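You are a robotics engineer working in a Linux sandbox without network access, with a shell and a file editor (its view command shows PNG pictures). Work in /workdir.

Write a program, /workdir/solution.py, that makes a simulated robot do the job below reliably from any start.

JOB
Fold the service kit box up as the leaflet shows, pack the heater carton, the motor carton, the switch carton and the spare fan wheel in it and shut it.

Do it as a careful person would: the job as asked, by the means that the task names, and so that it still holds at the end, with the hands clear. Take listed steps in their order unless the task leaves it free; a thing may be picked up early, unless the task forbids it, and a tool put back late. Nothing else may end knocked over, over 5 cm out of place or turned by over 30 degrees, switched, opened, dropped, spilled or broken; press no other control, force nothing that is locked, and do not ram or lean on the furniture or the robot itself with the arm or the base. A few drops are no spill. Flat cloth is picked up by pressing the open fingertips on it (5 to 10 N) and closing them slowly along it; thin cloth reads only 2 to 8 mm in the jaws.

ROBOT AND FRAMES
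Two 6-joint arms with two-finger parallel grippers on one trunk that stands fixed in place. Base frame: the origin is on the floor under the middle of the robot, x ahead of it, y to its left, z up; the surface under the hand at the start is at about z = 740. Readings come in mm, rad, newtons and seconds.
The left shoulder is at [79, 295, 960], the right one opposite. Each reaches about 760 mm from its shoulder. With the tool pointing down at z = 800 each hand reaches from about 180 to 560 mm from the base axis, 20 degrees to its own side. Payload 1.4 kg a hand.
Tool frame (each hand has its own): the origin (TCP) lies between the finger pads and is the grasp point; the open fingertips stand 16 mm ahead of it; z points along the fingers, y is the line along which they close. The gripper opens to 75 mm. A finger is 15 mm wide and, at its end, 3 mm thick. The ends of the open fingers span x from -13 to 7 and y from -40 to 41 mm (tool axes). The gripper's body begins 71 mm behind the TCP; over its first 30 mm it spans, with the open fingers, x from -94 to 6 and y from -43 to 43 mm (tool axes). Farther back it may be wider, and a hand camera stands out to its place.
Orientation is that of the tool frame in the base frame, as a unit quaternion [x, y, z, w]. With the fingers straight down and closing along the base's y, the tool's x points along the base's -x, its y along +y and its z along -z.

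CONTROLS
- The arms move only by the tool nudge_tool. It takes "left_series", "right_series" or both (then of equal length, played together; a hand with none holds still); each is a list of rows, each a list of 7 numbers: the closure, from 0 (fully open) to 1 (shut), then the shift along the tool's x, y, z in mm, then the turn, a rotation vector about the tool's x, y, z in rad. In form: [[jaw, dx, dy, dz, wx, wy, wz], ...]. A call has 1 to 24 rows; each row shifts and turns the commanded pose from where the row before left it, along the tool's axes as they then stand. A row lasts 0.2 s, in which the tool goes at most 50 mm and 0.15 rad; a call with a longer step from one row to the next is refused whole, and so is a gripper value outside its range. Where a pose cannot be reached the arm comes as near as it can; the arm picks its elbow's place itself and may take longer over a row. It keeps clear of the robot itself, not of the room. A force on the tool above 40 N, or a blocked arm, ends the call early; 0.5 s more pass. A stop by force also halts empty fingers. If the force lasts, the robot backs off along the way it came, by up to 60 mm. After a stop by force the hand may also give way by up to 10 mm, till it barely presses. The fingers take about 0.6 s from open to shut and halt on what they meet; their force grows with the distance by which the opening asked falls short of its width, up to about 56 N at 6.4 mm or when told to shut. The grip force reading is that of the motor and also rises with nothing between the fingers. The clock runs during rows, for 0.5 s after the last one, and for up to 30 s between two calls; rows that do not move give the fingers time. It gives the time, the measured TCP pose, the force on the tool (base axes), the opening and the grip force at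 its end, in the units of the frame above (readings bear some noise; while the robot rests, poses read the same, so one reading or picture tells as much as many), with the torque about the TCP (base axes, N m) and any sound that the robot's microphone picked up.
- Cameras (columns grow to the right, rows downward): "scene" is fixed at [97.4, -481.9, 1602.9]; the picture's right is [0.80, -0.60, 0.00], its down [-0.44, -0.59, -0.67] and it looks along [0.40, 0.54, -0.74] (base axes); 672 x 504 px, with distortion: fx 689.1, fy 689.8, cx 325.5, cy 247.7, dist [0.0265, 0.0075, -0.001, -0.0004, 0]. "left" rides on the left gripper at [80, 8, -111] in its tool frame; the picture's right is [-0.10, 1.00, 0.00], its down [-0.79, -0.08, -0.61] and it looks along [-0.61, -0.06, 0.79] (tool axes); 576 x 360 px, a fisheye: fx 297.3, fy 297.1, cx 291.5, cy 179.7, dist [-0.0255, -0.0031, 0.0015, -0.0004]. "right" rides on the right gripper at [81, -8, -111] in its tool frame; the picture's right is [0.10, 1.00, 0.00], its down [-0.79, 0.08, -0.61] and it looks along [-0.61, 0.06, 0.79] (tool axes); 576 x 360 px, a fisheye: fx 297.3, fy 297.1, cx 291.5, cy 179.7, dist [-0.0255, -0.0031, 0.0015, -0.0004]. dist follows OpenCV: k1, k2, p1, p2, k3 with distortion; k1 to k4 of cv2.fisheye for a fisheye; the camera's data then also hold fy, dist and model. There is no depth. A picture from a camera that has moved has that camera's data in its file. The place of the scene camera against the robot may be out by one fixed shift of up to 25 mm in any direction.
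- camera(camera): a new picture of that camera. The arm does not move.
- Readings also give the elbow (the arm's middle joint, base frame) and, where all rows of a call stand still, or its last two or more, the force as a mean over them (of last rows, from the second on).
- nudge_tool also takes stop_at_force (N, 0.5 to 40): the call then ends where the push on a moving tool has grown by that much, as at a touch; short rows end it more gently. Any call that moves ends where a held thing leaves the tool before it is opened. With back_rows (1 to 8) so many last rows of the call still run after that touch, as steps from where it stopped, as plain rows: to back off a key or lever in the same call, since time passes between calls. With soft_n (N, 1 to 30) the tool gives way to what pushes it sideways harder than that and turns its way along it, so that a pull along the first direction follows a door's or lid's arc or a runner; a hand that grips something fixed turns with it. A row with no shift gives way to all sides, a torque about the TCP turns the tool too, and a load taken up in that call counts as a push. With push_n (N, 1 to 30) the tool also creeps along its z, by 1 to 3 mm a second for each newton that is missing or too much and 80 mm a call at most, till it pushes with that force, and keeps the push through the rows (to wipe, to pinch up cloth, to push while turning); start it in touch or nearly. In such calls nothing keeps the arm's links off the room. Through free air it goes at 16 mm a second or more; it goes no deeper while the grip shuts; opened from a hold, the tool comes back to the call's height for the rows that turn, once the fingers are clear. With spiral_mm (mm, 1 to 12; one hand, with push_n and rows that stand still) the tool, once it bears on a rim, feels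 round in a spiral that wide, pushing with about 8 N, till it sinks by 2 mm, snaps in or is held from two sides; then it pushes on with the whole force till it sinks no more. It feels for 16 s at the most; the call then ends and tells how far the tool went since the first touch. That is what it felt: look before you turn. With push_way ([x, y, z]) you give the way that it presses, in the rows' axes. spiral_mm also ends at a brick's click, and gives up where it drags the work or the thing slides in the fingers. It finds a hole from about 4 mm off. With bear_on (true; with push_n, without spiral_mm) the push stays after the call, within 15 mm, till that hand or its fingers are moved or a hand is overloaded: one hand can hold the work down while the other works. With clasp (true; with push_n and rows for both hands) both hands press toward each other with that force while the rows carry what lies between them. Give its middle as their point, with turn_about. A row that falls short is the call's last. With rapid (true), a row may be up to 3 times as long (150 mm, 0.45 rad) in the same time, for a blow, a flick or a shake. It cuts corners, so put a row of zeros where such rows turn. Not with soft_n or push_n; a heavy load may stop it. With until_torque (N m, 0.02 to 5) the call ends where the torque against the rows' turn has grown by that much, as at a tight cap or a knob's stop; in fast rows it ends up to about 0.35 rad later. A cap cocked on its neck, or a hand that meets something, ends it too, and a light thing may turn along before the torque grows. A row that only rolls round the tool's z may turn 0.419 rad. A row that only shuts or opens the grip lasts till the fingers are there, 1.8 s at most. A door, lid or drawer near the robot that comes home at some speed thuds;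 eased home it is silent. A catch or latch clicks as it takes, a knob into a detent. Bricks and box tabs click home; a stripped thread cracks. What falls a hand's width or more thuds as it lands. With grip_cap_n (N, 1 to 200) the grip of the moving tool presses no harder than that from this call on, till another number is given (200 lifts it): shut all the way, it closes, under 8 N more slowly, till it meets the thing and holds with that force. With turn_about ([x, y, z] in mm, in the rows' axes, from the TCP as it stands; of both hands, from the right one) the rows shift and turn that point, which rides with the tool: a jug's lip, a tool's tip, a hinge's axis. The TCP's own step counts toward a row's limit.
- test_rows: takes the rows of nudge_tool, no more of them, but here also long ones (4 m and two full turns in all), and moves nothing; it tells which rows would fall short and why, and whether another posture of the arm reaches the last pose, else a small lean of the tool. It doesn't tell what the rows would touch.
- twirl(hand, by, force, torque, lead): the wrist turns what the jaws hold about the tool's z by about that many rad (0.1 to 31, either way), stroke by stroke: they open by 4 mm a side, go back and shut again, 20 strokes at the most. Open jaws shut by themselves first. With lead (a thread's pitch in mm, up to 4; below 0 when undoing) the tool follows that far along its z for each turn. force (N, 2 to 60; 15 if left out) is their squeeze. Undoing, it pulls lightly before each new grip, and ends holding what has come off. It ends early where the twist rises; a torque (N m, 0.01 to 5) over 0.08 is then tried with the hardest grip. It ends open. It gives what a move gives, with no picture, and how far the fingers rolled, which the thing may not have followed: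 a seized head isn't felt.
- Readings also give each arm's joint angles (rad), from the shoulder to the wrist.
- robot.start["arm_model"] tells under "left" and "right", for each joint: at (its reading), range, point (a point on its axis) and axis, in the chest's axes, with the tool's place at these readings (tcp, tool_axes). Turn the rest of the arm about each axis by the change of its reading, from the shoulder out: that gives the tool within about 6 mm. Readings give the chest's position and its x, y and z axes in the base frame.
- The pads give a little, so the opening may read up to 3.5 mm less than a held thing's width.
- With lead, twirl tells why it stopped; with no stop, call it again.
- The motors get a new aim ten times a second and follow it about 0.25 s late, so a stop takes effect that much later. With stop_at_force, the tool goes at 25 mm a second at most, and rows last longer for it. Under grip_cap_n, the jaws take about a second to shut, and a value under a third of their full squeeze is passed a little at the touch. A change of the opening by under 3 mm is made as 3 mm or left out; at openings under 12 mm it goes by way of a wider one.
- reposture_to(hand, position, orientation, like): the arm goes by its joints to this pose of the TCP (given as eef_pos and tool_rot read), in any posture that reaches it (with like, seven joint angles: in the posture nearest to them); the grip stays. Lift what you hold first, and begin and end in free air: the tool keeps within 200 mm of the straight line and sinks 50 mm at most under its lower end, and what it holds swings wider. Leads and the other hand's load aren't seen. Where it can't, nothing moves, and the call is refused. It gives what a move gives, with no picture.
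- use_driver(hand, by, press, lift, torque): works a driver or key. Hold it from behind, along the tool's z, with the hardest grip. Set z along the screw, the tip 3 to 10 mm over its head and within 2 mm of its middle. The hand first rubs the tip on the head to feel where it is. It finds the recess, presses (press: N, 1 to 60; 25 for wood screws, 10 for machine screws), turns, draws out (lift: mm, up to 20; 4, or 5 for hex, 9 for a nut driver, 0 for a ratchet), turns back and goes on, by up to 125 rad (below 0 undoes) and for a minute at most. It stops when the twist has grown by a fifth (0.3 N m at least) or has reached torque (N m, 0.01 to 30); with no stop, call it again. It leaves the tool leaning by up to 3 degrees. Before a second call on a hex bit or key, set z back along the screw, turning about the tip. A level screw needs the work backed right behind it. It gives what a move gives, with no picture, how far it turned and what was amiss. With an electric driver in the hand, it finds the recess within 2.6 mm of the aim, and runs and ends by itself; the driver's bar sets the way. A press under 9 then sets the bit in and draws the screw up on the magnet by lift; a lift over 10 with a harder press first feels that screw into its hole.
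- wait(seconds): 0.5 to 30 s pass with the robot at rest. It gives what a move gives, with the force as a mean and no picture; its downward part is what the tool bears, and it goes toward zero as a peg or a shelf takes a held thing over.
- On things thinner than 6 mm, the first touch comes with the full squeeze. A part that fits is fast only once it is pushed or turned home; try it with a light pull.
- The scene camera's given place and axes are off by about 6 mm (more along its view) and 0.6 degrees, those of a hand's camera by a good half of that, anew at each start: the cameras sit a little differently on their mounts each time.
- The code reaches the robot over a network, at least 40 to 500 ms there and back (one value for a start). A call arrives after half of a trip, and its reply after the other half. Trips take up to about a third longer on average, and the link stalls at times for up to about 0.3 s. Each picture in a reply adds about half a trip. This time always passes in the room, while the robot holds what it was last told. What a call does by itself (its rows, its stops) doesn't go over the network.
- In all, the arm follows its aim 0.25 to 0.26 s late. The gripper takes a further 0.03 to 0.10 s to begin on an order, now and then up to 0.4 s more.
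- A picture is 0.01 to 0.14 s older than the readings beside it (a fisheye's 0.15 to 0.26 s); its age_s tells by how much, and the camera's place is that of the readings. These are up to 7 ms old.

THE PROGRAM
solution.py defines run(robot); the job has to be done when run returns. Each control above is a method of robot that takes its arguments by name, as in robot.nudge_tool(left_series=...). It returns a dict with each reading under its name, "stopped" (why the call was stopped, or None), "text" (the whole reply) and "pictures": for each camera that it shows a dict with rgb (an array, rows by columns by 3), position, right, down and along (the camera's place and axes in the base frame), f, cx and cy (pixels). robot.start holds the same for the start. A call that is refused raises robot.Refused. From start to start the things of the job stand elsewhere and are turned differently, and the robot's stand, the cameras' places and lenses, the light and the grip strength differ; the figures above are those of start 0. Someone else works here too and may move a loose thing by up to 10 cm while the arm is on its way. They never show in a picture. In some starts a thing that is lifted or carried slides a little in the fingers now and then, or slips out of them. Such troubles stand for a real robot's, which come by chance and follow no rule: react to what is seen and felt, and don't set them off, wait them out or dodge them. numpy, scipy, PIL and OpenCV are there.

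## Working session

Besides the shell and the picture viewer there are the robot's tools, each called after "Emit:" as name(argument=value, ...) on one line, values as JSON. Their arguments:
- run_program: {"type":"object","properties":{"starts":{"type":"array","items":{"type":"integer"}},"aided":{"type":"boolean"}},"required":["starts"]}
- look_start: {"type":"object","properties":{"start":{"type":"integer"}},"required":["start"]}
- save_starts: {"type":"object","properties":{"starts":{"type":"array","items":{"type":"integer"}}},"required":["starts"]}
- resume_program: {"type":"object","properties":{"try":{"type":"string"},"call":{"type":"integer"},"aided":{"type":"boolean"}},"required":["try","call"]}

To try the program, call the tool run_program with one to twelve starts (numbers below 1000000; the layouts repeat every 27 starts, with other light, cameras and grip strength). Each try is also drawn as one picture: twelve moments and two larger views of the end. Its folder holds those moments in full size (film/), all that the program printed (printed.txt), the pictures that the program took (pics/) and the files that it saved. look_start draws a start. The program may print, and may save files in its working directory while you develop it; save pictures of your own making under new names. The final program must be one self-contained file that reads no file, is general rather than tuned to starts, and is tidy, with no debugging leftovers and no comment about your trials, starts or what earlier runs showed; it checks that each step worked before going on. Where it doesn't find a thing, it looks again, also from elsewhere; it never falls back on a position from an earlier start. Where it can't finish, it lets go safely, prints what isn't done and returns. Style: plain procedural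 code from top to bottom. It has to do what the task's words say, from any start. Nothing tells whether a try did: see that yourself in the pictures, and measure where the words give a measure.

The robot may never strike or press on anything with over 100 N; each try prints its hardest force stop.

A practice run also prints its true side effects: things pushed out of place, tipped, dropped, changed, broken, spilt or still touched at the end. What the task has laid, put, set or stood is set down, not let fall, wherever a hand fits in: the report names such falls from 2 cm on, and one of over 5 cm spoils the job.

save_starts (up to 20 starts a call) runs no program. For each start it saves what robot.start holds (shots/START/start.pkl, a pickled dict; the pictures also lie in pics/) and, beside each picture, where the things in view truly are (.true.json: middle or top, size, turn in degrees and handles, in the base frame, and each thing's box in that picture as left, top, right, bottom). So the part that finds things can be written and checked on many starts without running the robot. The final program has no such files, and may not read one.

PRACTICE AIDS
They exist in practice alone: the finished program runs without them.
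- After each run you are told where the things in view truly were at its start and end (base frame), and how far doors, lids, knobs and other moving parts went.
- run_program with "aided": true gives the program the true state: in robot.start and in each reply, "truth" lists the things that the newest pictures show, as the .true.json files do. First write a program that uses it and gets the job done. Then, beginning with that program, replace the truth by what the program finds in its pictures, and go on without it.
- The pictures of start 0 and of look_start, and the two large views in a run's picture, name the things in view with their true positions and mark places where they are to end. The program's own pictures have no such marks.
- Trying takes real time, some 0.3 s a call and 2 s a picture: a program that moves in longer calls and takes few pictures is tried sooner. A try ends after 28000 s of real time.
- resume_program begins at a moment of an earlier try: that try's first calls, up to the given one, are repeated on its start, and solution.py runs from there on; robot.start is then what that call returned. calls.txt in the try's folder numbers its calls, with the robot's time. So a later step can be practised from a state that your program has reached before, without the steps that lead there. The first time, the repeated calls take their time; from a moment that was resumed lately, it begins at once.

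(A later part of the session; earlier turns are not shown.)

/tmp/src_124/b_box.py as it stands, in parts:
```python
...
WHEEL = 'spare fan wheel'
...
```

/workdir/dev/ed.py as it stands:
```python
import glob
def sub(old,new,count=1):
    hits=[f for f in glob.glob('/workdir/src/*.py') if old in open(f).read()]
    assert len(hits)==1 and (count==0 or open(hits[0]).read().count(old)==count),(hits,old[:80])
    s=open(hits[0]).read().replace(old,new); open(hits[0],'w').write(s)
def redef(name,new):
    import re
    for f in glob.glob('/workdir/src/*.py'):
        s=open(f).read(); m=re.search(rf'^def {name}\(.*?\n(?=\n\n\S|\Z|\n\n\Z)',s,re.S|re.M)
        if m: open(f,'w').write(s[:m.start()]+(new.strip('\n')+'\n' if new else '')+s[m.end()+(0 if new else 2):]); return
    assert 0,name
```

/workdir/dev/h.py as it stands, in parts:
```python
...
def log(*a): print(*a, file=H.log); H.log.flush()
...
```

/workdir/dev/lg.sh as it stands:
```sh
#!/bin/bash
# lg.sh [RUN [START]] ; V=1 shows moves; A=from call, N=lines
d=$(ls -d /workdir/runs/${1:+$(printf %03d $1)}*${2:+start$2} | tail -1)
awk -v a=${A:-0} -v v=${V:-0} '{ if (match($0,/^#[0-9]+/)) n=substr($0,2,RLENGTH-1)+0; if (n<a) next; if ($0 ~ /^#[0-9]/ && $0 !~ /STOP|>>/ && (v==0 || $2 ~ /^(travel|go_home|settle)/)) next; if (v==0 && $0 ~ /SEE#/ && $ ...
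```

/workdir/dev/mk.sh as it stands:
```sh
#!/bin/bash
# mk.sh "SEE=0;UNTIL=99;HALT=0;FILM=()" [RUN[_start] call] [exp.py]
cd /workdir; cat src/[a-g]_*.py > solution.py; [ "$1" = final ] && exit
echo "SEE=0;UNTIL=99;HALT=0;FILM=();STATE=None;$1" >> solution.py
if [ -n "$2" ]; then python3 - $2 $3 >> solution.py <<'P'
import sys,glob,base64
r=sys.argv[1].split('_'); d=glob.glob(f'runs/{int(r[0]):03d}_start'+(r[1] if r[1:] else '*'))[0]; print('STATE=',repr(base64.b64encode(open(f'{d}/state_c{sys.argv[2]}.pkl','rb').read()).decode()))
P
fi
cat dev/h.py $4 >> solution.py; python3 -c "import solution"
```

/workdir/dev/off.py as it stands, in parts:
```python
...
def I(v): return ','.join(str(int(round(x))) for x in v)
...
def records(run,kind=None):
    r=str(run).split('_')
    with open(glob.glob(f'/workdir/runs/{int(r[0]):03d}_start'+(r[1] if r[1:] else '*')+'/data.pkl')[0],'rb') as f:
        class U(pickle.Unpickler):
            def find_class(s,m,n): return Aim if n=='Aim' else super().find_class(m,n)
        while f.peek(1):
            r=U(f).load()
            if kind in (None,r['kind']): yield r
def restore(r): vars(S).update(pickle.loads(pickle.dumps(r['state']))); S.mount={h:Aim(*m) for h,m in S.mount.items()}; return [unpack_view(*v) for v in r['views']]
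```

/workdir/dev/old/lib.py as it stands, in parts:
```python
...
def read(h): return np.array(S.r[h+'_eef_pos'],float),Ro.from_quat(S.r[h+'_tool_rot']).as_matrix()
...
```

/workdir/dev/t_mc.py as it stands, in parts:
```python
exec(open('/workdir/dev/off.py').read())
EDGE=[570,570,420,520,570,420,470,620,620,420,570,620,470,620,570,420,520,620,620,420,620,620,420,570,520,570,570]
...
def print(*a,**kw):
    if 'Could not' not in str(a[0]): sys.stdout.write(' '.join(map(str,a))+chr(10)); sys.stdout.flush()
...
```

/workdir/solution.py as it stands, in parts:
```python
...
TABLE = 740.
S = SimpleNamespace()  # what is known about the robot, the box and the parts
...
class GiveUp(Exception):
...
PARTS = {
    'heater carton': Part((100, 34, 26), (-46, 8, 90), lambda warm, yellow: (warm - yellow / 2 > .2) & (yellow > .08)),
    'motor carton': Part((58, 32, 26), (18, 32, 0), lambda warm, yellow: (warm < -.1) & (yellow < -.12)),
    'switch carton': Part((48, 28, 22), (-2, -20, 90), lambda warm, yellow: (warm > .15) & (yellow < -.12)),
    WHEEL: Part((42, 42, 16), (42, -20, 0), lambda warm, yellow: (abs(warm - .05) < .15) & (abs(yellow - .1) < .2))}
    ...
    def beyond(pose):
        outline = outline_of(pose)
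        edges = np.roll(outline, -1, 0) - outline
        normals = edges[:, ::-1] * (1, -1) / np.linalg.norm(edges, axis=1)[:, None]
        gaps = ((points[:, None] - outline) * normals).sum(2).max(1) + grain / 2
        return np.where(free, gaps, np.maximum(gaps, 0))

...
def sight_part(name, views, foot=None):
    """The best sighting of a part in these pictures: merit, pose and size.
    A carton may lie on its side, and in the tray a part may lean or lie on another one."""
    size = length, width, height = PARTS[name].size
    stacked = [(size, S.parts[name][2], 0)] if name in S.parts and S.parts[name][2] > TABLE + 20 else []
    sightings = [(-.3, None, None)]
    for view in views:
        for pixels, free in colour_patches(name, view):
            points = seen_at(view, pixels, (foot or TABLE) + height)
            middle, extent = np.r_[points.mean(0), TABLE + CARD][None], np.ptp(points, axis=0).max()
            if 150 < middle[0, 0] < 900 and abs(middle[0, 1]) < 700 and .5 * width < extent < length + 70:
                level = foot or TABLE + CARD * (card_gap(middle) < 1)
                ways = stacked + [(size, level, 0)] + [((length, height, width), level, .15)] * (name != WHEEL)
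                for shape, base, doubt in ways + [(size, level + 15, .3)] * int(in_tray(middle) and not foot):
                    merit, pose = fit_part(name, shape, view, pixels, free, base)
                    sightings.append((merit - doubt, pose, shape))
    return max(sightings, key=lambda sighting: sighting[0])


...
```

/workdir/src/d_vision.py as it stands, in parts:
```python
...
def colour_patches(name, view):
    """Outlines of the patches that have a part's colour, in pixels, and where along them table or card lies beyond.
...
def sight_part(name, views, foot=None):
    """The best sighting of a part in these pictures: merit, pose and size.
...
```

```bash
cd /workdir; python3 - <<'EOF'
import glob,cv2,numpy as np,os,re
T=[]
for r in sorted(glob.glob('runs/127_*')):
    L=open(r+'/log.txt').read()
    n=int(re.search(r'##### step 9 .*?call (\d+)',L).group(1))
    p=sorted(glob.glob(r+'/pics/*.png'),key=lambda f:int(os.path.basename(f).split('_')[0]))
    w=[int(m) for m in re.findall(r'=== pack the spare fan wheel try \d \(call (\d+)',L)][0]
    q=[f for f in p if w+15<int(os.path.basename(f).split('_')[0])<=n and 'scene' not in f]
    for f in (q[:2]+q[-1:] if len(q)>2 else q+q[-1:]*(3-len(q))):
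        im=cv2.imread(f); cv2.putText(im,r[9:]+' '+os.path.basename(f),(5,350),0,.7,(0,255,255),2); T.append(cv2.resize(im,(480,300)))
cv2.imwrite('v/stack.png',np.vstack([np.hstack(T[i:i+3]) for i in range(0,len(T),3)]))
EOF
A=940 N=50 V=0 dev/lg.sh 127 157 | head -30
```

```text
   PART spare fan wheel 586,-409,740,0 -172,-371,0 err [-3.9, 1.1, 0, 56.2]
   PART spare fan wheel 585,-410,740,0 -171,-372,0 err [-4.9, 0.1, 0, 56.2]
   PART spare fan wheel False False BAD
   SEE#969 review 398,-47,93  err [-0.4, 1.7, 0.5] 
=== pack the spare fan wheel try 1 (call 969, step 8)
   PART spare fan wheel 393,-5,743,2 4,42,3 err [14, 17.3, -26, 27.6]
##### step 9 shut the box (call 987) t=1778
=== shut the lid try 0 (call 987, step 9)
   OPT tuck_flap<shut_lid right 0.30  z0,50,-87 x100,0,0 5
   OPT lift_lid<tuck_flap left 0.19  z-28,-40,-87 x96,-12,-25 3
   OPT swing_lid_over<tuck_flap left 0.30  z0,-79,-62 x100,0,0 4
   SEE#1041 review<press_lid 401,-59,92 back=88 lid=89 FBE=80 err [2.2, 1.1, 0.0] lid=89/95 FBE=80/90
##### END 1041 t=1868
   SEE#1046 review:901 401,-59,92 back=88 lid=89 err [2.5, 1.2, 0.1] lid=89/95 FBE=79/90 BAD
```

View /workdir/v/stack.png

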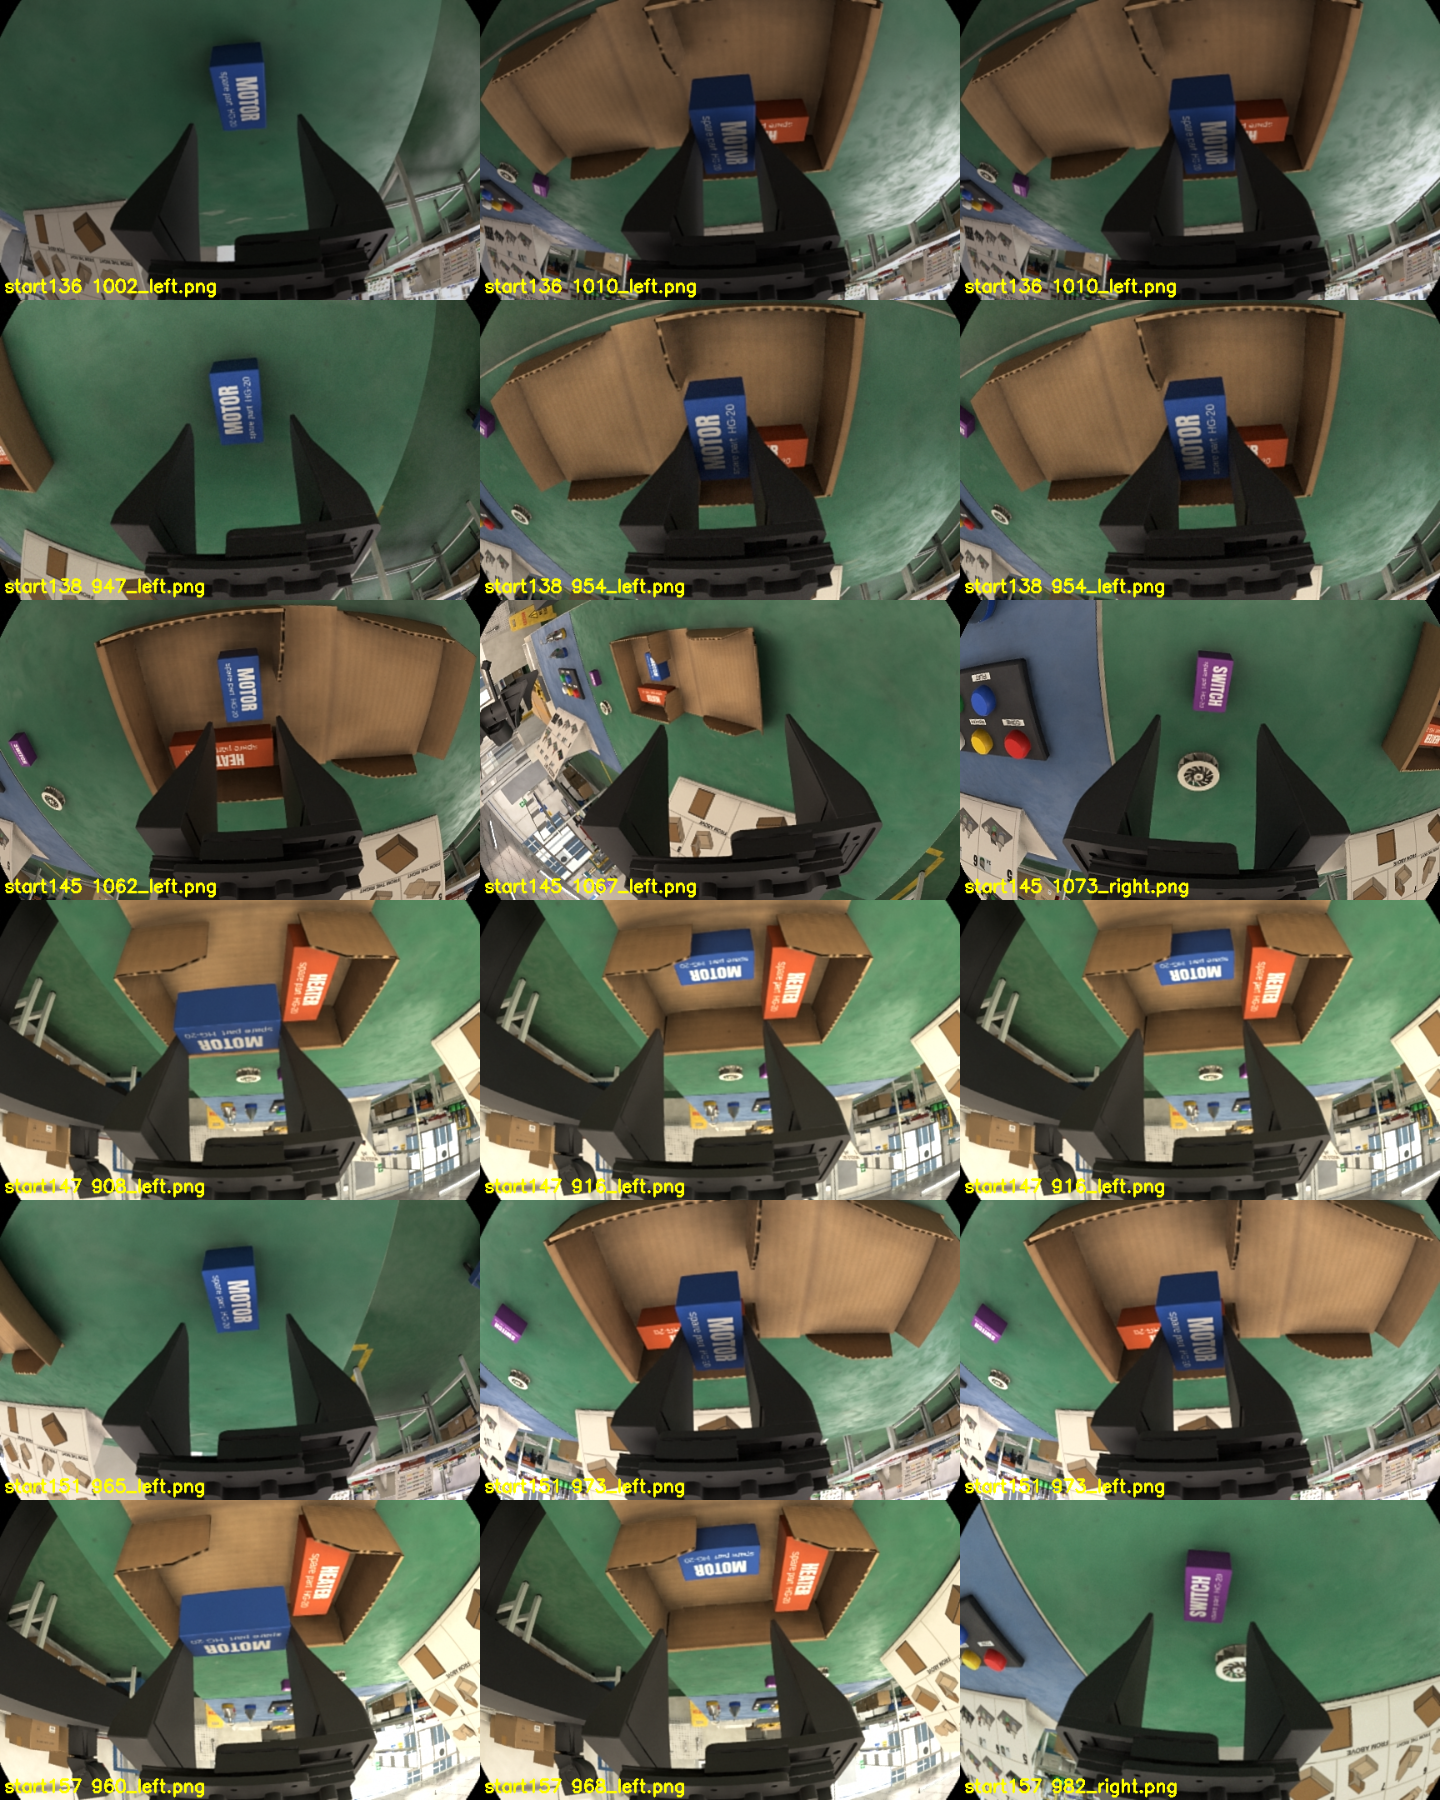

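```bash
cd /workdir; cat > /tmp/t4.py <<'EOF'
exec(open('/workdir/dev/off.py').read())
T=[]
for s in (157,136,138,145,147,151):
    R=[r for r in records(f'127_{s}','part') if r['name']==WHEEL and r['state']['latched']]
    for r in (R[2:] if s==157 else R[-1:]):
        views=restore(r)
        for v in r['views'][:3 if s==157 else 1]:
            im=cv2.imdecode(v[4],1)[...,::-1].copy(); cv2.putText(im,f'{s} #{v[2]}',(5,350),0,.7,(0,255,255),2); T.append(im)
        m,p,_=sight_part(WHEEL,views); print(s,r['n'],round(m,2),p is not None and I(p),I(r['tparts'][WHEEL]),[len(list(colour_patches(WHEEL,v))) for v in views])
T+=[0*T[0]]*(-len(T)%3)
cv2.imwrite('v/stack.png',np.vstack([np.hstack(T[i:i+3]) for i in range(0,len(T),3)]))
EOF
python3 /tmp/t4.py; grep -n "def colour_patches" -A22 src/d_vision.py; grep -n "def fit_part" -A40 src/d_vision.py
```

```text
157 962 -0.3 False 379,-22,769,-26 [16]
157 987 0.41 393,-5,743,2 379,-22,769,-26 [24, 25, 24, 15]
136 1007 0.53 379,13,769,-9 377,13,769,-29 [16]
138 954 0.64 376,13,769,3 378,12,769,116 [10]
145 1067 0.7 446,-44,769,1 446,-45,769,19 [15]
147 909 0.8 437,-43,769,2 438,-45,769,-84 [12]
151 970 0.58 440,-37,769,2 440,-39,769,-38 [14]
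339:def colour_patches(name, view):
340-    """Outlines of the patches that have a part's colour, in pixels, and where along them table or card lies beyond.
341-    The wheel's white ring is sought at several levels of brightness."""
342-    blue = view.image[..., 2]
343-    glare = (view.warm < -.04) & (view.yellow > 0) & (blue > 80)
344-    blue_table = (abs(view.warm + .12) < .1) & (abs(view.yellow + .15) < .09) & (blue > 70) & (name == 'switch carton')
345-    ground = (view.card + view.table > .5) | glare | blue_table
346-    mask = PARTS[name].colour(view.warm, view.yellow) & (view.image.max(2) > 22)
347-    usual = np.median(blue[ground]) if ground.any() else 255
348-    open_air = cv2.dilate(cv2.erode(np.uint8(ground), np.ones((3, 3))), np.ones((11, 11)))
349-    for level in (1.2, 1.55, 1.9, 2.3) if name == WHEEL else (0,):
350-        patches = cv2.morphologyEx(np.uint8(mask & (blue > level * usual)), cv2.MORPH_CLOSE, np.ones((3, 3)))
351-        for contour in cv2.findContours(patches, cv2.RETR_EXTERNAL, cv2.CHAIN_APPROX_NONE)[0]:
352-            pixels = contour[::1 + len(contour) // 150, 0]
353-            in_picture = ((pixels > 0) & (pixels < np.array(blue.shape[::-1]) - 1)).all(1)
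354-            free = open_air[pixels[:, 1], pixels[:, 0]] & in_picture
355-            if free.sum() > 24 and cv2.contourArea(cv2.convexHull(contour)) > 80:
356-                yield pixels.astype(float), free > 0
357-
358-
359-def part_corners(name, size, pose):
360-    """The corners of a carton, or points round the wheel's top, whose bright rim looks a little wider than it is."""
361-    corners = ([(.54 * cos(a), .54 * sin(a), 1) for a in range(0, 360, 15)] if name == WHEEL else
366:def fit_part(name, size, view, pixels, free, foot):
367-    """The pose of a part that accounts best for a patch, and the share of its outline that the patch bears out.
368-    They are compared on a screen that stands at the part and faces the camera."""
369-    eye, level = camera_of(view).p, foot + size[2] * (1 if name == WHEEL else .5)
370-    middle, _, heading = cv2.minAreaRect(np.float32(seen_at(view, pixels, level)))
371-    sight = np.r_[middle, level] - eye
372-    distance, screen = np.linalg.norm(sight), frame(sight, camera_of(view).R[:, 0])
373-    grain = distance / view.lens[0]
374-    tolerance = 1 + grain
375-
376-    def on_screen(rays):
377-        return (rays @ screen)[:, :2] * distance / (rays @ screen)[:, 2:]
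378-
379-    def outline_of(pose):
380-        corners = on_screen(part_corners(name, size, pose) - eye)
381-        return corners[cv2.convexHull(np.float32(corners), returnPoints=False)[:, 0]]
382-
383-    def beyond(pose):
384-        outline = outline_of(pose)
385-        edges = np.roll(outline, -1, 0) - outline
386-        normals = edges[:, ::-1] * (1, -1) / np.linalg.norm(edges, axis=1)[:, None]
387-        gaps = ((points[:, None] - outline) * normals).sum(2).max(1) + grain / 2
388-        return np.where(free, gaps, np.maximum(gaps, 0))
389-
390-    def merit(pose):
391-        outline, gaps = outline_of(pose), beyond(pose)
392-        rim = np.vstack([np.linspace(a, b, int(np.linalg.norm(b - a) / 3) + 1, endpoint=False)
393-                         for a, b in zip(outline, np.roll(outline, -1, 0))])
394-        borne = cdist(rim, points[free & (abs(gaps) < tolerance)]).min(1, initial=99) < 2 + tolerance
395-        doubt = grain * distance / -sight[2] / 12 + ((pose[2] - foot) / 25) ** 2
396-        return borne.mean() - 2 * (gaps > 2 * tolerance).mean() - doubt
397-
398-    def fitted(pose, tolerances, give):
399-        for step in tolerances:
400-            pose = solve(beyond, pose, np.r_[pose[:2], foot, pose[3]], np.array([40, 40, give, 40]),
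401-                         6 / len(points) / grain ** 2, step, 2)
402-        return pose
403-
404-    points = on_screen(rays_through(view, pixels))
405-    starts = [np.r_[middle + shift * size[0] * turn(UP, angle)[:2, 0], foot, angle] for shift in (0, -.25, .25)
406-              for angle in ([0] if name == WHEEL else heading + np.arange(0, 180, 45))]
```

View /workdir/v/stack.png

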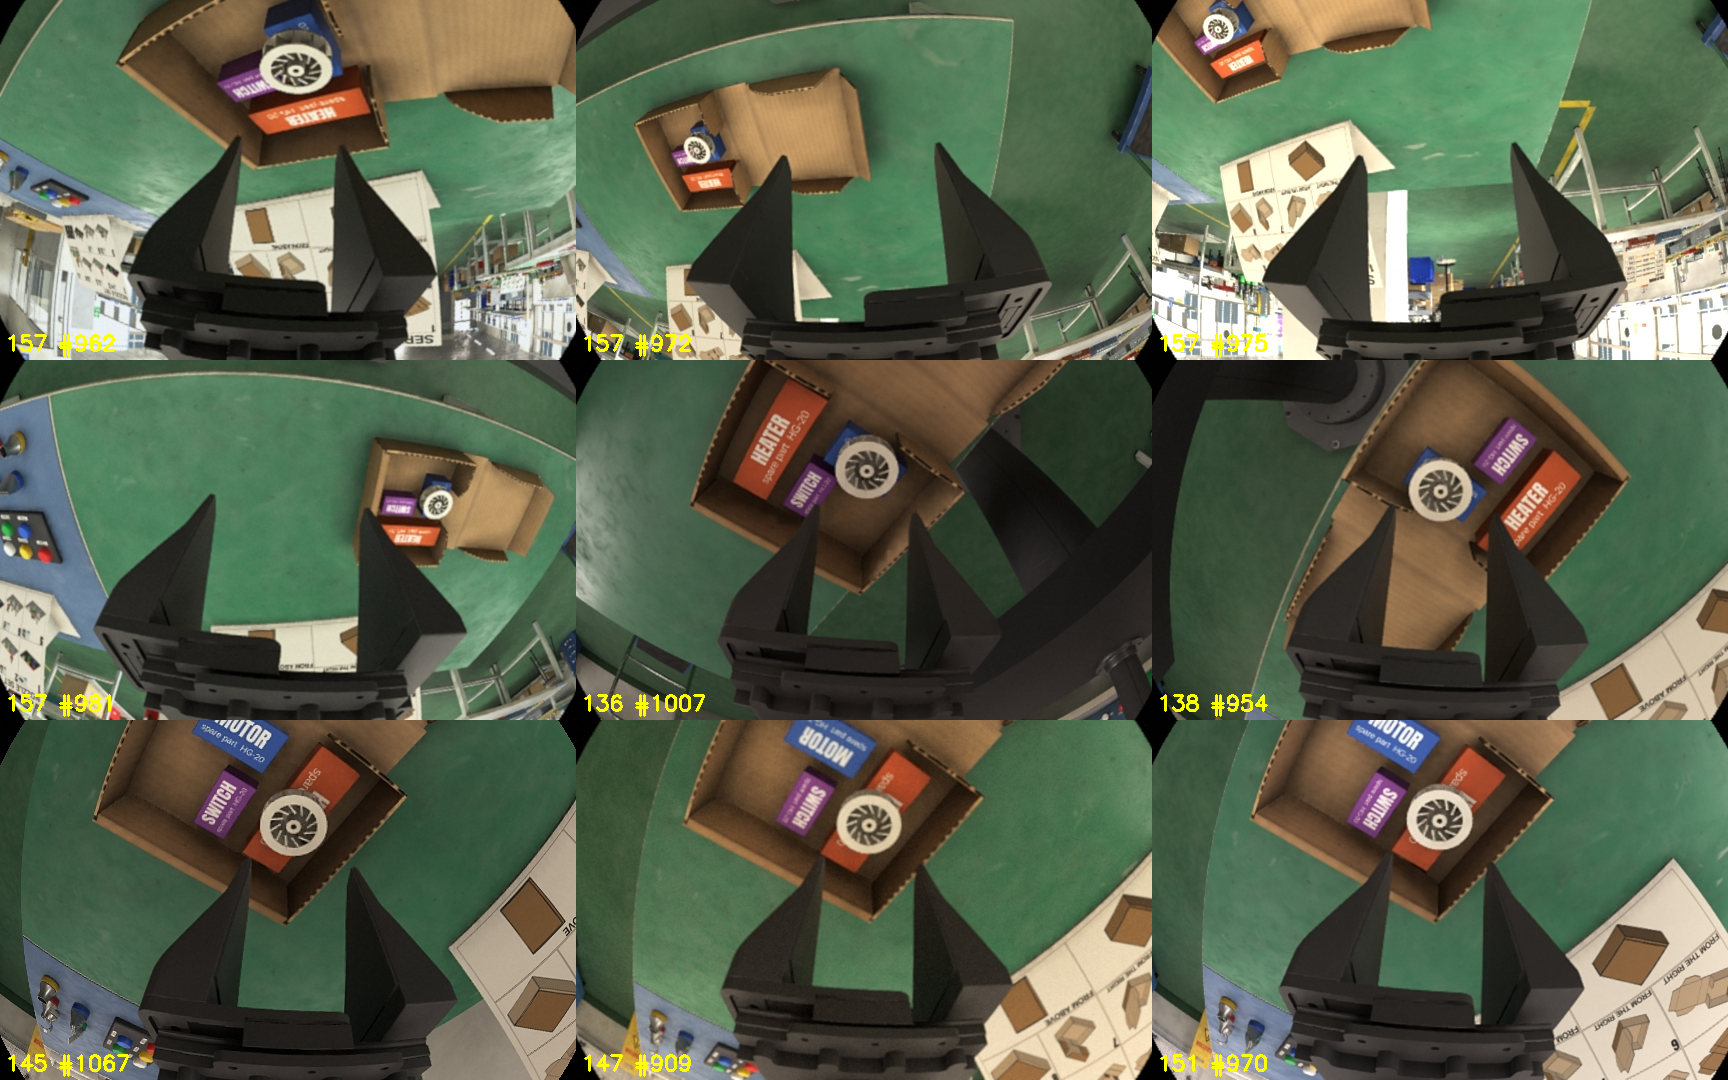

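```bash
cd /workdir; cat > /tmp/e.py <<'EOF'
exec(open('/workdir/dev/ed.py').read())
sub('''def colour_patches(name, view):
    """Outlines of the patches that have a part's colour, in pixels, and where along them table or card lies beyond.
''','''def lies_on_top(name):
    return name in S.parts and S.parts[name][2] > TABLE + 20


def colour_patches(name, view):
    """Outlines of the patches that have a part's colour, in pixels, and where along them the ground lies beyond.
''')
sub('''    open_air = cv2.dilate(cv2.erode(np.uint8(ground), np.ones((3, 3))), np.ones((11, 11)))
''','''    below = [PARTS[other].colour(view.warm, view.yellow) for other in PARTS if other != name and lies_on_top(name)]
    open_air = cv2.dilate(cv2.erode(np.uint8(np.any([ground] + below, 0)), np.ones((3, 3))), np.ones((11, 11)))
''')
sub("if name in S.parts and S.parts[name][2] > TABLE + 20 else []","if lies_on_top(name) else []")
sub("PARTS[other].colour(view.warm, view.yellow) for other in PARTS if other != name and lies_on_top(name)","PARTS[part].colour(view.warm, view.yellow) for part in PARTS if part != name and lies_on_top(name)")
EOF
python3 /tmp/e.py; python3 /tmp/t4.py; awk 'length>120' src/*.py; dev/mk.sh final; diff dev/solution_126.py solution.py; python3 -m pyflakes solution.py 2>&1 | head
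```

```text
157 962 0.15 449,-51,743,-4 379,-22,769,-26 [26]
157 987 0.41 393,-5,743,2 379,-22,769,-26 [24, 25, 24, 15]
136 1007 0.82 379,12,769,-5 377,13,769,-29 [28]
138 954 0.94 376,12,769,-3 378,12,769,116 [22]
145 1067 0.94 446,-44,769,-3 446,-45,769,19 [24]
147 909 0.93 438,-43,769,1 438,-45,769,-84 [20]
151 970 0.9 440,-37,769,-7 440,-39,769,-38 [23]
905a906,909
> def lies_on_top(name):
>     return name in S.parts and S.parts[name][2] > TABLE + 20
> 
> 
907c911
<     """Outlines of the patches that have a part's colour, in pixels, and where along them table or card lies beyond.
---
>     """Outlines of the patches that have a part's colour, in pixels, and where along them the ground lies beyond.
915c919,920
<     open_air = cv2.dilate(cv2.erode(np.uint8(ground), np.ones((3, 3))), np.ones((11, 11)))
---
>     below = [PARTS[part].colour(view.warm, view.yellow) for part in PARTS if part != name and lies_on_top(name)]
>     open_air = cv2.dilate(cv2.erode(np.uint8(np.any([ground] + below, 0)), np.ones((3, 3))), np.ones((11, 11)))
980c985
<     A carton may lie on its side, and in the tray a part may lean on another one."""
---
>     A carton may lie on its side, and in the tray a part may lean or lie on another one."""
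981a987
>     stacked = [(size, S.parts[name][2], 0)] if lies_on_top(name) else []
989c995
<                 ways = [(size, level, 0)] + [((length, height, width), level, .15)] * (name != WHEEL)
---
>                 ways = stacked + [(size, level, 0)] + [((length, height, width), level, .15)] * (name != WHEEL)
1855,1856c1861,1863
< def free_places(name):
<     """The best poses on the tray's floor for a part: near its own place, and clear of the others."""
---
> def free_places(name, tried):
>     """The best poses in the tray for a part, a wider choice with each try. It goes near its own place and clear of
>     the others, or, if the floor is full, on top of one that leaves room under the lid."""
1864a1872,1876
>     for below in S.parts:
>         pose = S.parts[below] + (0, 0, S.sizes[below][2], 0)
>         points = part_points(name, pose)
>         if below != name and in_tray(points, 4) and points[:, 2].max() < TABLE + 47:
>             places.append((0, pose))
1866c1878
<     return [pose for cost, pose in places[:5] if cost < places[0][0] + 5]
---
>     return [pose for cost, pose in places[:5 + 10 * tried] if cost < places[0][0] + 5 + 10 * tried]
1871c1883
<     for place in free_places(name):
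---
>     for place in free_places(name, tried):
python3.13: No module named pyflakes
```

Emit:
run_program(starts=[166,167,175,181,183,184,170,174,178,162,171,186])

```text
start 166: the program ran to its end; ended at 266 s after 159 calls; force stops 0; side effects: none; picture: runs/128_start166/film.png
truly, at the start (base frame, mm): service kit box middle [454.0, 202.0, 741.0], turned -157.0 degrees; heater carton middle [342.0, 440.0, 753.0], turned -126.0 degrees; service kit box inside top [455.0, 201.0, 743.0], turned -157.0 degrees; motor carton middle [687.0, 346.0, 753.0], turned 70.0 degrees; switch carton middle [424.0, -135.0, 751.0], turned -19.0 degrees; spare fan wheel middle [657.0, -297.0, 748.0], turned 80.0 degrees; yellow banded nozzle middle [320.0, -500.0, 763.0], turned -90.0 degrees; blue banded nozzle middle [395.0, -540.0, 767.0], turned -90.0 degrees; service kit box wall top middle [408.0, 315.0, 741.0], turned to -0.0 degrees (shut 90.0, open 0.0); service kit box right front ear middle [315.0, 247.0, 741.0], turned to -0.0 degrees (shut 90.0, open 0.0); service kit box front wall middle [418.0, 289.0, 741.0], turned to -0.0 degrees (shut 90.0, open 0.0); service kit box inner wall middle [397.0, 340.0, 741.0], turned to -0.0 degrees (shut 90.0, open 0.0); red banded nozzle middle [320.0, -580.0, 767.0], turned -90.0 degrees; service kit box right side middle [352.0, 160.0, 741.0], turned to 0.0 degrees (shut 90.0, open 0.0); green banded nozzle middle [395.0, -630.0, 770.0], turned -90.0 degrees; service kit box left front ear middle [520.0, 333.0, 741.0], turned to -0.0 degrees (shut 90.0, open 0.0)
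truly, at the end (base frame, mm): service kit box middle [454.0, 202.0, 741.0], turned -157.0 degrees; heater carton middle [342.0, 440.0, 753.0], turned -126.0 degrees; service kit box inside top [455.0, 201.0, 743.0], turned -157.0 degrees; motor carton middle [687.0, 346.0, 753.0], turned 70.0 degrees; switch carton middle [424.0, -135.0, 751.0], turned -19.0 degrees; spare fan wheel middle [657.0, -297.0, 748.0], turned 80.0 degrees; service kit box right front ear middle [315.0, 247.0, 741.0], turned to -0.0 degrees (shut 90.0, open 0.0); service kit box wall top middle [408.0, 315.0, 741.0], turned to -0.0 degrees (shut 90.0, open 0.0); service kit box inner wall middle [397.0, 340.0, 741.0], turned to -0.0 degrees (shut 90.0, open 0.0); service kit box front wall middle [418.0, 289.0, 741.0], turned to -0.0 degrees (shut 90.0, open 0.0); service kit box right side middle [352.0, 160.0, 741.0], turned to 0.0 degrees (shut 90.0, open 0.0); service kit box left front ear middle [520.0, 333.0, 741.0], turned to -0.0 degrees (shut 90.0, open 0.0); yellow banded nozzle middle [320.0, -500.0, 763.0], turned -90.0 degrees; service kit box right back ear middle [388.0, 74.0, 741.0], turned to 0.0 degrees (shut 90.0, open 0.0); service kit box left side middle [557.0, 245.0, 741.0], turned to 0.0 degrees (shut 90.0, open 0.0); service kit box back wall middle [490.0, 116.0, 741.0], turned to -0.0 degrees (shut 90.0, open 0.0)
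truly, parts that move: service kit box wall top turns from 90 (shut) to 0 (open) degrees: -0 at the start, -0 to -0 on the way, -0 at the end; service kit box right front ear turns from 90 (shut) to 0 (open) degrees: -0 at the start, -0 to -0 on the way, -0 at the end; service kit box front wall turns from 90 (shut) to 0 (open) degrees: -0 at the start, -0 to -0 on the way, -0 at the end; service kit box inner wall turns from 90 (shut) to 0 (open) degrees: -0 at the start, -0 to -0 on the way, -0 at the end; service kit box right side turns from 90 (shut) to 0 (open) degrees: 0 at the start, 0 to 0 on the way, 0 at the end; service kit box left front ear turns from 90 (shut) to 0 (open) degrees: -0 at the start, -0 to -0 on the way, -0 at the end; service kit box left side turns from 90 (shut) to 0 (open) degrees: 0 at the start, 0 to 0 on the way, 0 at the end; service kit box right back ear turns from 90 (shut) to 0 (open) degrees: 0 at the start, 0 to 0 on the way, 0 at the end
Could not measure the blank this time: the blank was not seen well enough
Could not measure the blank this time: the blank was not seen well enough
Could not measure the blank this time: the blank was not seen well enough
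Stopped (measure the blank). Not done: find the blank and the parts, clear the table round the blank, raise the first side, fold the sides, fold the ears, fold the front wall, fold the back wall, fold the wings and the flap, pack the parts, shut the box.

start 167: the program ran to its end; ended at 2389 s after 1078 calls; force stops 0; side effects: none; picture: runs/128_start167/film.png
truly, at the start (base frame, mm): service kit box middle [423.0, 6.0, 741.0], turned 172.0 degrees; heater carton middle [442.0, 275.0, 753.0], turned 2.0 degrees; service kit box inside top [422.0, 4.0, 743.0], turned 172.0 degrees; motor carton middle [692.0, 149.0, 753.0], turned -20.0 degrees; switch carton middle [465.0, -357.0, 751.0], turned -180.0 degrees; spare fan wheel middle [513.0, -282.0, 748.0], turned -163.0 degrees; service kit box lid middle [399.0, -175.0, 741.0], turned to -0.0 degrees (shut 90.0, open 0.0); service kit box right lid wing middle [299.0, -165.0, 741.0], turned to 0.0 degrees (shut 90.0, open 0.0); service kit box back wall middle [410.0, -87.0, 741.0], turned to -0.0 degrees (shut 90.0, open 0.0); service kit box lid flap middle [388.0, -258.0, 741.0], turned to 0.0 degrees (shut 90.0, open 0.0); service kit box right back ear middle [300.0, -72.0, 741.0], turned to 0.0 degrees (shut 90.0, open 0.0); service kit box right front ear middle [325.0, 114.0, 741.0], turned to -0.0 degrees (shut 90.0, open 0.0); service kit box left lid wing middle [498.0, -191.0, 741.0], turned to 0.0 degrees (shut 90.0, open 0.0); service kit box right side middle [312.0, 20.0, 741.0], turned to 0.0 degrees (shut 90.0, open 0.0); service kit box front wall middle [435.0, 99.0, 741.0], turned to -0.0 degrees (shut 90.0, open 0.0); service kit box left back ear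 middle [520.0, -101.0, 741.0], turned to 0.0 degrees (shut 90.0, open 0.0)
truly, at the end (base frame, mm): service kit box wall top middle [408.0, 121.0, 791.0], turned to 84.8 degrees (shut 90.0, open 0.0); service kit box front wall middle [408.0, 125.0, 766.0], turned to 89.4 degrees (shut 90.0, open 0.0); service kit box inner wall middle [408.0, 117.0, 767.0], turned to 94.3 degrees (shut 90.0, open 0.0); service kit box right side middle [317.0, 61.0, 766.0], turned to 89.7 degrees (shut 90.0, open 0.0); service kit box right lid wing middle [325.0, 56.0, 770.0], turned to 100.1 degrees (shut 90.0, open 0.0); service kit box lid middle [403.0, 48.0, 788.0], turned to 94.8 degrees (shut 90.0, open 0.0); service kit box back wall middle [399.0, -15.0, 766.0], turned to 87.6 degrees (shut 90.0, open 0.0); service kit box left side middle [490.0, 50.0, 766.0], turned to 89.7 degrees (shut 90.0, open 0.0); leaflet middle [740.0, -209.0, 873.0], turned -82.0 degrees
truly, parts that move: service kit box lid turns from 90 (shut) to 0 (open) degrees: -0 at the start, -1.8 to 94.8 on the way, 94.8 at the end; service kit box right lid wing turns from 90 (shut) to 0 (open) degrees: 0 at the start, 0 to 172 on the way, 100.1 at the end; service kit box back wall turns from 90 (shut) to 0 (open) degrees: -0 at the start, -3.1 to 90.8 on the way, 87.6 at the end; service kit box lid flap turns from 90 (shut) to 0 (open) degrees: 0 at the start, 0 to 111.4 on the way, 84.9 at the end; service kit box right back ear turns from 90 (shut) to 0 (open) degrees: 0 at the start, -1.6 to 172 on the way, 89.5 at the end; service kit box right front ear turns from 90 (shut) to 0 (open) degrees: -0 at the start, -1.1 to 151.7 on the way, 89.6 at the end; service kit box left lid wing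 turns from 90 (shut) to 0 (open) degrees: 0 at the start, 0 to 172 on the way, 99.7 at the end; service kit box right side turns from 90 (shut) to 0 (open) degrees: 0 at the start, 0 to 124 on the way, 89.7 at the end
Could not lock the front wall this time: the inner wall did not come down
Could not pack the motor carton this time: the motor carton has been moved
The box is folded, packed and shut.

start 175: the program ran to its end; ended at 1537 s after 844 calls; force stops 0; side effects: none; picture: runs/128_start175/film.png
truly, at the start (base frame, mm): service kit box middle [434.0, 150.0, 741.0], turned 177.0 degrees; heater carton middle [377.0, 499.0, 753.0], turned -176.0 degrees; service kit box inside top [434.0, 148.0, 743.0], turned 177.0 degrees; motor carton middle [574.0, 391.0, 753.0], turned -86.0 degrees; switch carton middle [313.0, -214.0, 751.0], turned -41.0 degrees; spare fan wheel middle [586.0, -106.0, 748.0], turned 8.0 degrees; service kit box right lid wing middle [324.0, -30.0, 741.0], turned to 0.0 degrees (shut 90.0, open 0.0); service kit box right back ear middle [318.0, 63.0, 741.0], turned to 0.0 degrees (shut 90.0, open 0.0); service kit box right front ear middle [328.0, 251.0, 741.0], turned to -0.0 degrees (shut 90.0, open 0.0); service kit box lid middle [425.0, -32.0, 741.0], turned to -0.0 degrees (shut 90.0, open 0.0); service kit box back wall middle [429.0, 56.0, 741.0], turned to -0.0 degrees (shut 90.0, open 0.0); service kit box right side middle [323.0, 156.0, 741.0], turned to -0.0 degrees (shut 90.0, open 0.0); service kit box lid flap middle [420.0, -116.0, 741.0], turned to 0.0 degrees (shut 90.0, open 0.0); service kit box wall top middle [440.0, 272.0, 741.0], turned to -0.0 degrees (shut 90.0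, open 0.0); service kit box inner wall middle [442.0, 299.0, 741.0], turned to 0.0 degrees (shut 90.0, open 0.0); service kit box front wall middle [439.0, 244.0, 741.0], turned to -0.0 degrees (shut 90.0, open 0.0)
truly, at the end (base frame, mm): service kit box middle [403.0, 42.0, 742.0], turned -170.0 degrees; heater carton middle [377.0, 499.0, 753.0], turned -176.0 degrees; service kit box inside top [404.0, 40.0, 743.0], turned -170.0 degrees; motor carton middle [574.0, 391.0, 753.0], turned -86.0 degrees; switch carton middle [321.0, -287.0, 751.0], turned -44.0 degrees; spare fan wheel middle [494.0, -351.0, 748.0], turned 10.0 degrees; service kit box inner wall middle [388.0, 135.0, 810.0], turned to 52.8 degrees (shut 90.0, open 0.0); service kit box wall top middle [387.0, 140.0, 784.0], turned to 0.9 degrees (shut 90.0, open 0.0); service kit box right lid wing middle [335.0, -158.0, 742.0], turned to 0.1 degrees (shut 90.0, open 0.0); service kit box lid flap middle [447.0, -221.0, 741.0], turned to 0.0 degrees (shut 90.0, open 0.0); service kit box front wall middle [390.0, 124.0, 762.0], turned to 54.3 degrees (shut 90.0, open 0.0); service kit box right front ear middle [326.0, 99.0, 774.0], turned to 82.2 degrees (shut 90.0, open 0.0); service kit box left front ear middle [453.0, 119.0, 771.0], turned to 84.7 degrees (shut 90.0, open 0.0); service kit box lid middle [434.0, -138.0, 742.0], turned to -0.0 degrees (shut 90.0, open 0.0); yellow banded nozzle middle [270.0, -500.0, 763.0], turned -90.0 degrees; service kit box right back ear middle [347.0, -39.0, 773.0], turned to 81.1 degrees (shut 90.0, open 0.0)
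truly, parts that move: service kit box right lid wing turns from 90 (shut) to 0 (open) degrees: 0 at the start, 0 to 0.2 on the way, 0.1 at the end; service kit box right back ear turns from 90 (shut) to 0 (open) degrees: 0 at the start, -0.9 to 153 on the way, 81.1 at the end; service kit box right front ear turns from 90 (shut) to 0 (open) degrees: -0 at the start, -0.8 to 154.3 on the way, 82.2 at the end; service kit box lid turns from 90 (shut) to 0 (open) degrees: -0 at the start, -0 to 0.7 on the way, -0 at the end; service kit box back wall turns from 90 (shut) to 0 (open) degrees: -0 at the start, -3.2 to 3.8 on the way, 0 at the end; service kit box right side turns from 90 (shut) to 0 (open) degrees: -0 at the start, -0 to 120.8 on the way, 71 at the end; service kit box lid flap turns from 90 (shut) to 0 (open) degrees: 0 at the start, 0 to 0 on the way, 0 at the end; service kit box wall top turns from 90 (shut) to 0 (open) degrees: -0 at the start, -0.2 to 12.8 on the way, 0.9 at the end
Could not move the switch carton out of the way this time: the switch carton is no longer there
Could not fold the far side this time: stopped in row 24 (left hand): the arm was blocked (hand on something outside); the commanded pose is now the measured one
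Could not lock the front wall this time: the inner wall does not give way
Could not lock the front wall this time: the inner wall does not give way
Could not lock the front wall this time: the inner wall does not give way
Could not lock the front wall this time: the inner wall does not give way
Could not lock the front wall this time: the inner wall does not give way
Could not lock the front wall this time: the inner wall does not give way
Stopped (lock the front wall). Not done: fold the front wall, fold the back wall, fold the wings and the flap, pack the parts, shut the box.

start 181: the program ran to its end; ended at 2125 s after 977 calls; force stops 0; side effects: none; picture: runs/128_start181/film.png
truly, at the start (base frame, mm): service kit box middle [365.0, -55.0, 741.0], turned -177.0 degrees; heater carton middle [357.0, 214.0, 753.0], turned -95.0 degrees; service kit box inside top [365.0, -57.0, 743.0], turned -177.0 degrees; motor carton middle [585.0, -88.0, 753.0], turned 95.0 degrees; switch carton middle [570.0, -512.0, 751.0], turned 172.0 degrees; spare fan wheel middle [539.0, -348.0, 748.0], turned -37.0 degrees; yellow banded nozzle middle [270.0, -700.0, 763.0], turned -90.0 degrees; service kit box right front ear middle [249.0, 33.0, 741.0], turned to -0.0 degrees (shut 90.0, open 0.0); blue banded nozzle middle [345.0, -740.0, 767.0], turned -90.0 degrees; service kit box front wall middle [360.0, 39.0, 741.0], turned to -0.0 degrees (shut 90.0, open 0.0); service kit box right side middle [254.0, -61.0, 741.0], turned to 0.0 degrees (shut 90.0, open 0.0); service kit box wall top middle [358.0, 66.0, 741.0], turned to -0.0 degrees (shut 90.0, open 0.0); service kit box inner wall middle [357.0, 94.0, 741.0], turned to -0.0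 degrees (shut 90.0, open 0.0); red banded nozzle middle [270.0, -780.0, 767.0], turned -90.0 degrees; service kit box right back ear middle [260.0, -154.0, 741.0], turned to 0.0 degrees (shut 90.0, open 0.0); service kit box left front ear middle [471.0, 46.0, 741.0], turned to -0.0 degrees (shut 90.0, open 0.0)
truly, at the end (base frame, mm): service kit box middle [398.0, 58.0, 741.0], turned 176.0 degrees; service kit box wall top middle [403.0, 124.0, 791.0], turned to 84.2 degrees (shut 90.0, open 0.0); service kit box front wall middle [403.0, 127.0, 766.0], turned to 89.4 degrees (shut 90.0, open 0.0); service kit box inner wall middle [402.0, 120.0, 767.0], turned to 94.9 degrees (shut 90.0, open 0.0); service kit box right side middle [312.0, 64.0, 766.0], turned to 89.7 degrees (shut 90.0, open 0.0); service kit box right lid wing middle [320.0, 58.0, 770.0], turned to 100.2 degrees (shut 90.0, open 0.0); service kit box lid middle [398.0, 51.0, 788.0], turned to 94.8 degrees (shut 90.0, open 0.0); service kit box left side middle [485.0, 53.0, 766.0], turned to 89.7 degrees (shut 90.0, open 0.0); service kit box back wall middle [394.0, -12.0, 766.0], turned to 87.6 degrees (shut 90.0, open 0.0)
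truly, parts that move: service kit box right front ear turns from 90 (shut) to 0 (open) degrees: -0 at the start, -0.9 to 154.2 on the way, 89.6 at the end; service kit box front wall turns from 90 (shut) to 0 (open) degrees: -0 at the start, -0.1 to 91.7 on the way, 89.4 at the end; service kit box right side turns from 90 (shut) to 0 (open) degrees: 0 at the start, 0 to 122 on the way, 89.7 at the end; service kit box wall top turns from 90 (shut) to 0 (open) degrees: -0 at the start, -0.4 to 89.6 on the way, 84.2 at the end; service kit box inner wall turns from 90 (shut) to 0 (open) degrees: -0 at the start, -0 to 122.2 on the way, 94.9 at the end; service kit box right back ear turns from 90 (shut) to 0 (open) degrees: 0 at the start, -1.1 to 172 on the way, 89.6 at the end; service kit box left front ear turns from 90 (shut) to 0 (open) degrees: -0 at the start, -1.3 to 155.2 on the way, 89.6 at the end; service kit box lid flap turns from 90 (shut) to 0 (open) degrees: 0 at the start, 0 to 110.9 on the way, 84.9 at the end
Could not pack the heater carton this time: the heater carton has been moved
The box is folded, packed and shut.

start 183: the program ran to its end; ended at 2016 s after 1091 calls; force stops 0; side effects: none; picture: runs/128_start183/film.png
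truly, at the start (base frame, mm): service kit box middle [422.0, 133.0, 741.0], turned -158.0 degrees; heater carton middle [424.0, 477.0, 753.0], turned 109.0 degrees; service kit box inside top [423.0, 132.0, 743.0], turned -158.0 degrees; motor carton middle [576.0, 374.0, 753.0], turned 105.0 degrees; switch carton middle [602.0, -188.0, 751.0], turned 72.0 degrees; spare fan wheel middle [644.0, 131.0, 748.0], turned -22.0 degrees; service kit box right back ear middle [354.0, 5.0, 741.0], turned to 0.0 degrees (shut 90.0, open 0.0); service kit box right side middle [319.0, 92.0, 741.0], turned to -0.0 degrees (shut 90.0, open 0.0); service kit box right lid wing middle [399.0, -76.0, 741.0], turned to 0.0 degrees (shut 90.0, open 0.0); service kit box inner wall middle [366.0, 272.0, 741.0], turned to 0.0 degrees (shut 90.0, open 0.0); service kit box right front ear middle [284.0, 180.0, 741.0], turned to -0.0 degrees (shut 90.0, open 0.0); service kit box wall top middle [376.0, 246.0, 741.0], turned to -0.0 degrees (shut 90.0, open 0.0); service kit box front wall middle [387.0, 220.0, 741.0], turned to -0.0 degrees (shut 90.0, open 0.0); service kit box back wall middle [457.0, 46.0, 741.0], turned to -0.0 degrees (shut 90.0, open 0.0); service kit box lid middle [490.0, -36.0, 741.0], turned to -0.0 degrees (shut 90.0, open 0.0); service kit box left front ear middle [489.0, 263.0, 741.0], turned to -0.0 degrees (shut 90.0, open 0.0)
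truly, at the end (base frame, mm): service kit box middle [402.0, 48.0, 741.0], turned 177.0 degrees; heater carton middle [449.0, 39.0, 756.0], turned 87.0 degrees; service kit box inside top [402.0, 47.0, 743.0], turned 177.0 degrees; motor carton middle [382.0, 20.0, 756.0], turned -3.0 degrees; switch carton middle [404.0, 65.0, 754.0], turned 87.0 degrees; spare fan wheel middle [691.0, 182.0, 748.0], turned -22.0 degrees; service kit box lid flap middle [389.0, -207.0, 769.0], turned to 58.1 degrees (shut 90.0, open 0.0); service kit box right lid wing middle [314.0, -132.0, 766.0], turned to 99.8 degrees (shut 90.0, open 0.0); service kit box wall top middle [405.0, 114.0, 791.0], turned to 85.0 degrees (shut 90.0, open 0.0); service kit box right front ear middle [348.0, 117.0, 766.0], turned to 89.6 degrees (shut 90.0, open 0.0); service kit box front wall middle [405.0, 118.0, 766.0], turned to 89.4 degrees (shut 90.0, open 0.0); service kit box lid middle [393.0, -134.0, 748.0], turned to -0.6 degrees (shut 90.0, open 0.0); service kit box inner wall middle [405.0, 110.0, 767.0], turned to 94.1 degrees (shut 90.0, open 0.0); service kit box left lid wing middle [472.0, -139.0, 766.0], turned to 99.3 degrees (shut 90.0, open 0.0); yellow banded nozzle middle [320.0, -500.0, 763.0], turned -90.0 degrees; service kit box right side middle [315.0, 53.0, 766.0], turned to 89.4 degrees (shut 90.0, open 0.0)
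truly, parts that move: service kit box right back ear turns from 90 (shut) to 0 (open) degrees: 0 at the start, -0.9 to 172 on the way, 95.2 at the end; service kit box right side turns from 90 (shut) to 0 (open) degrees: -0 at the start, -0 to 124.6 on the way, 89.4 at the end; service kit box right lid wing turns from 90 (shut) to 0 (open) degrees: 0 at the start, 0 to 172 on the way, 99.8 at the end; service kit box inner wall turns from 90 (shut) to 0 (open) degrees: 0 at the start, 0 to 123.3 on the way, 94.1 at the end; service kit box right front ear turns from 90 (shut) to 0 (open) degrees: -0 at the start, -0.9 to 155.2 on the way, 89.6 at the end; service kit box wall top turns from 90 (shut) to 0 (open) degrees: -0 at the start, -0.3 to 89.9 on the way, 85 at the end; service kit box front wall turns from 90 (shut) to 0 (open) degrees: -0 at the start, -0.1 to 92.3 on the way, 89.4 at the end; service kit box back wall turns from 90 (shut) to 0 (open) degrees: -0 at the start, -2.3 to 86.3 on the way, 3.7 at the end
Could not pack the spare fan wheel this time: the spare fan wheel is no longer there
Could not pack the spare fan wheel this time: the spare fan wheel is no longer there
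Could not pack the spare fan wheel this time: the spare fan wheel is no longer there
Could not pack the spare fan wheel this time: the spare fan wheel is no longer there
Could not pack the spare fan wheel this time: the spare fan wheel is no longer there
Could not pack the spare fan wheel this time: the spare fan wheel is no longer there
Stopped (pack the spare fan wheel). Not done: pack the parts, shut the box.

start 184: the program ran to its end; ended at 2285 s after 1011 calls; force stops 0; side effects: none; picture: runs/128_start184/film.png
truly, at the start (base frame, mm): service kit box middle [442.0, -182.0, 741.0], turned -14.0 degrees; heater carton middle [449.0, 270.0, 753.0], turned -89.0 degrees; service kit box inside top [442.0, -180.0, 743.0], turned -14.0 degrees; motor carton middle [654.0, 212.0, 753.0], turned -115.0 degrees; switch carton middle [509.0, -365.0, 751.0], turned 104.0 degrees; spare fan wheel middle [591.0, -410.0, 748.0], turned -56.0 degrees; yellow banded nozzle middle [320.0, -700.0, 763.0], turned -90.0 degrees; service kit box inner wall middle [405.0, -326.0, 741.0], turned to 0.0 degrees (shut 90.0, open 0.0); blue banded nozzle middle [395.0, -740.0, 767.0], turned -90.0 degrees; service kit box left front ear middle [311.0, -246.0, 741.0], turned to -0.0 degrees (shut 90.0, open 0.0); red banded nozzle middle [320.0, -780.0, 767.0], turned -90.0 degrees; service kit box wall top middle [412.0, -300.0, 741.0], turned to -0.0 degrees (shut 90.0, open 0.0); service kit box front wall middle [419.0, -273.0, 741.0], turned to -0.0 degrees (shut 90.0, open 0.0); green banded nozzle middle [395.0, -830.0, 770.0], turned -90.0 degrees; white banded nozzle middle [320.0, -860.0, 770.0], turned -90.0 degrees; service kit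 box right front ear middle [526.0, -301.0, 741.0], turned to -0.0 degrees (shut 90.0, open 0.0)
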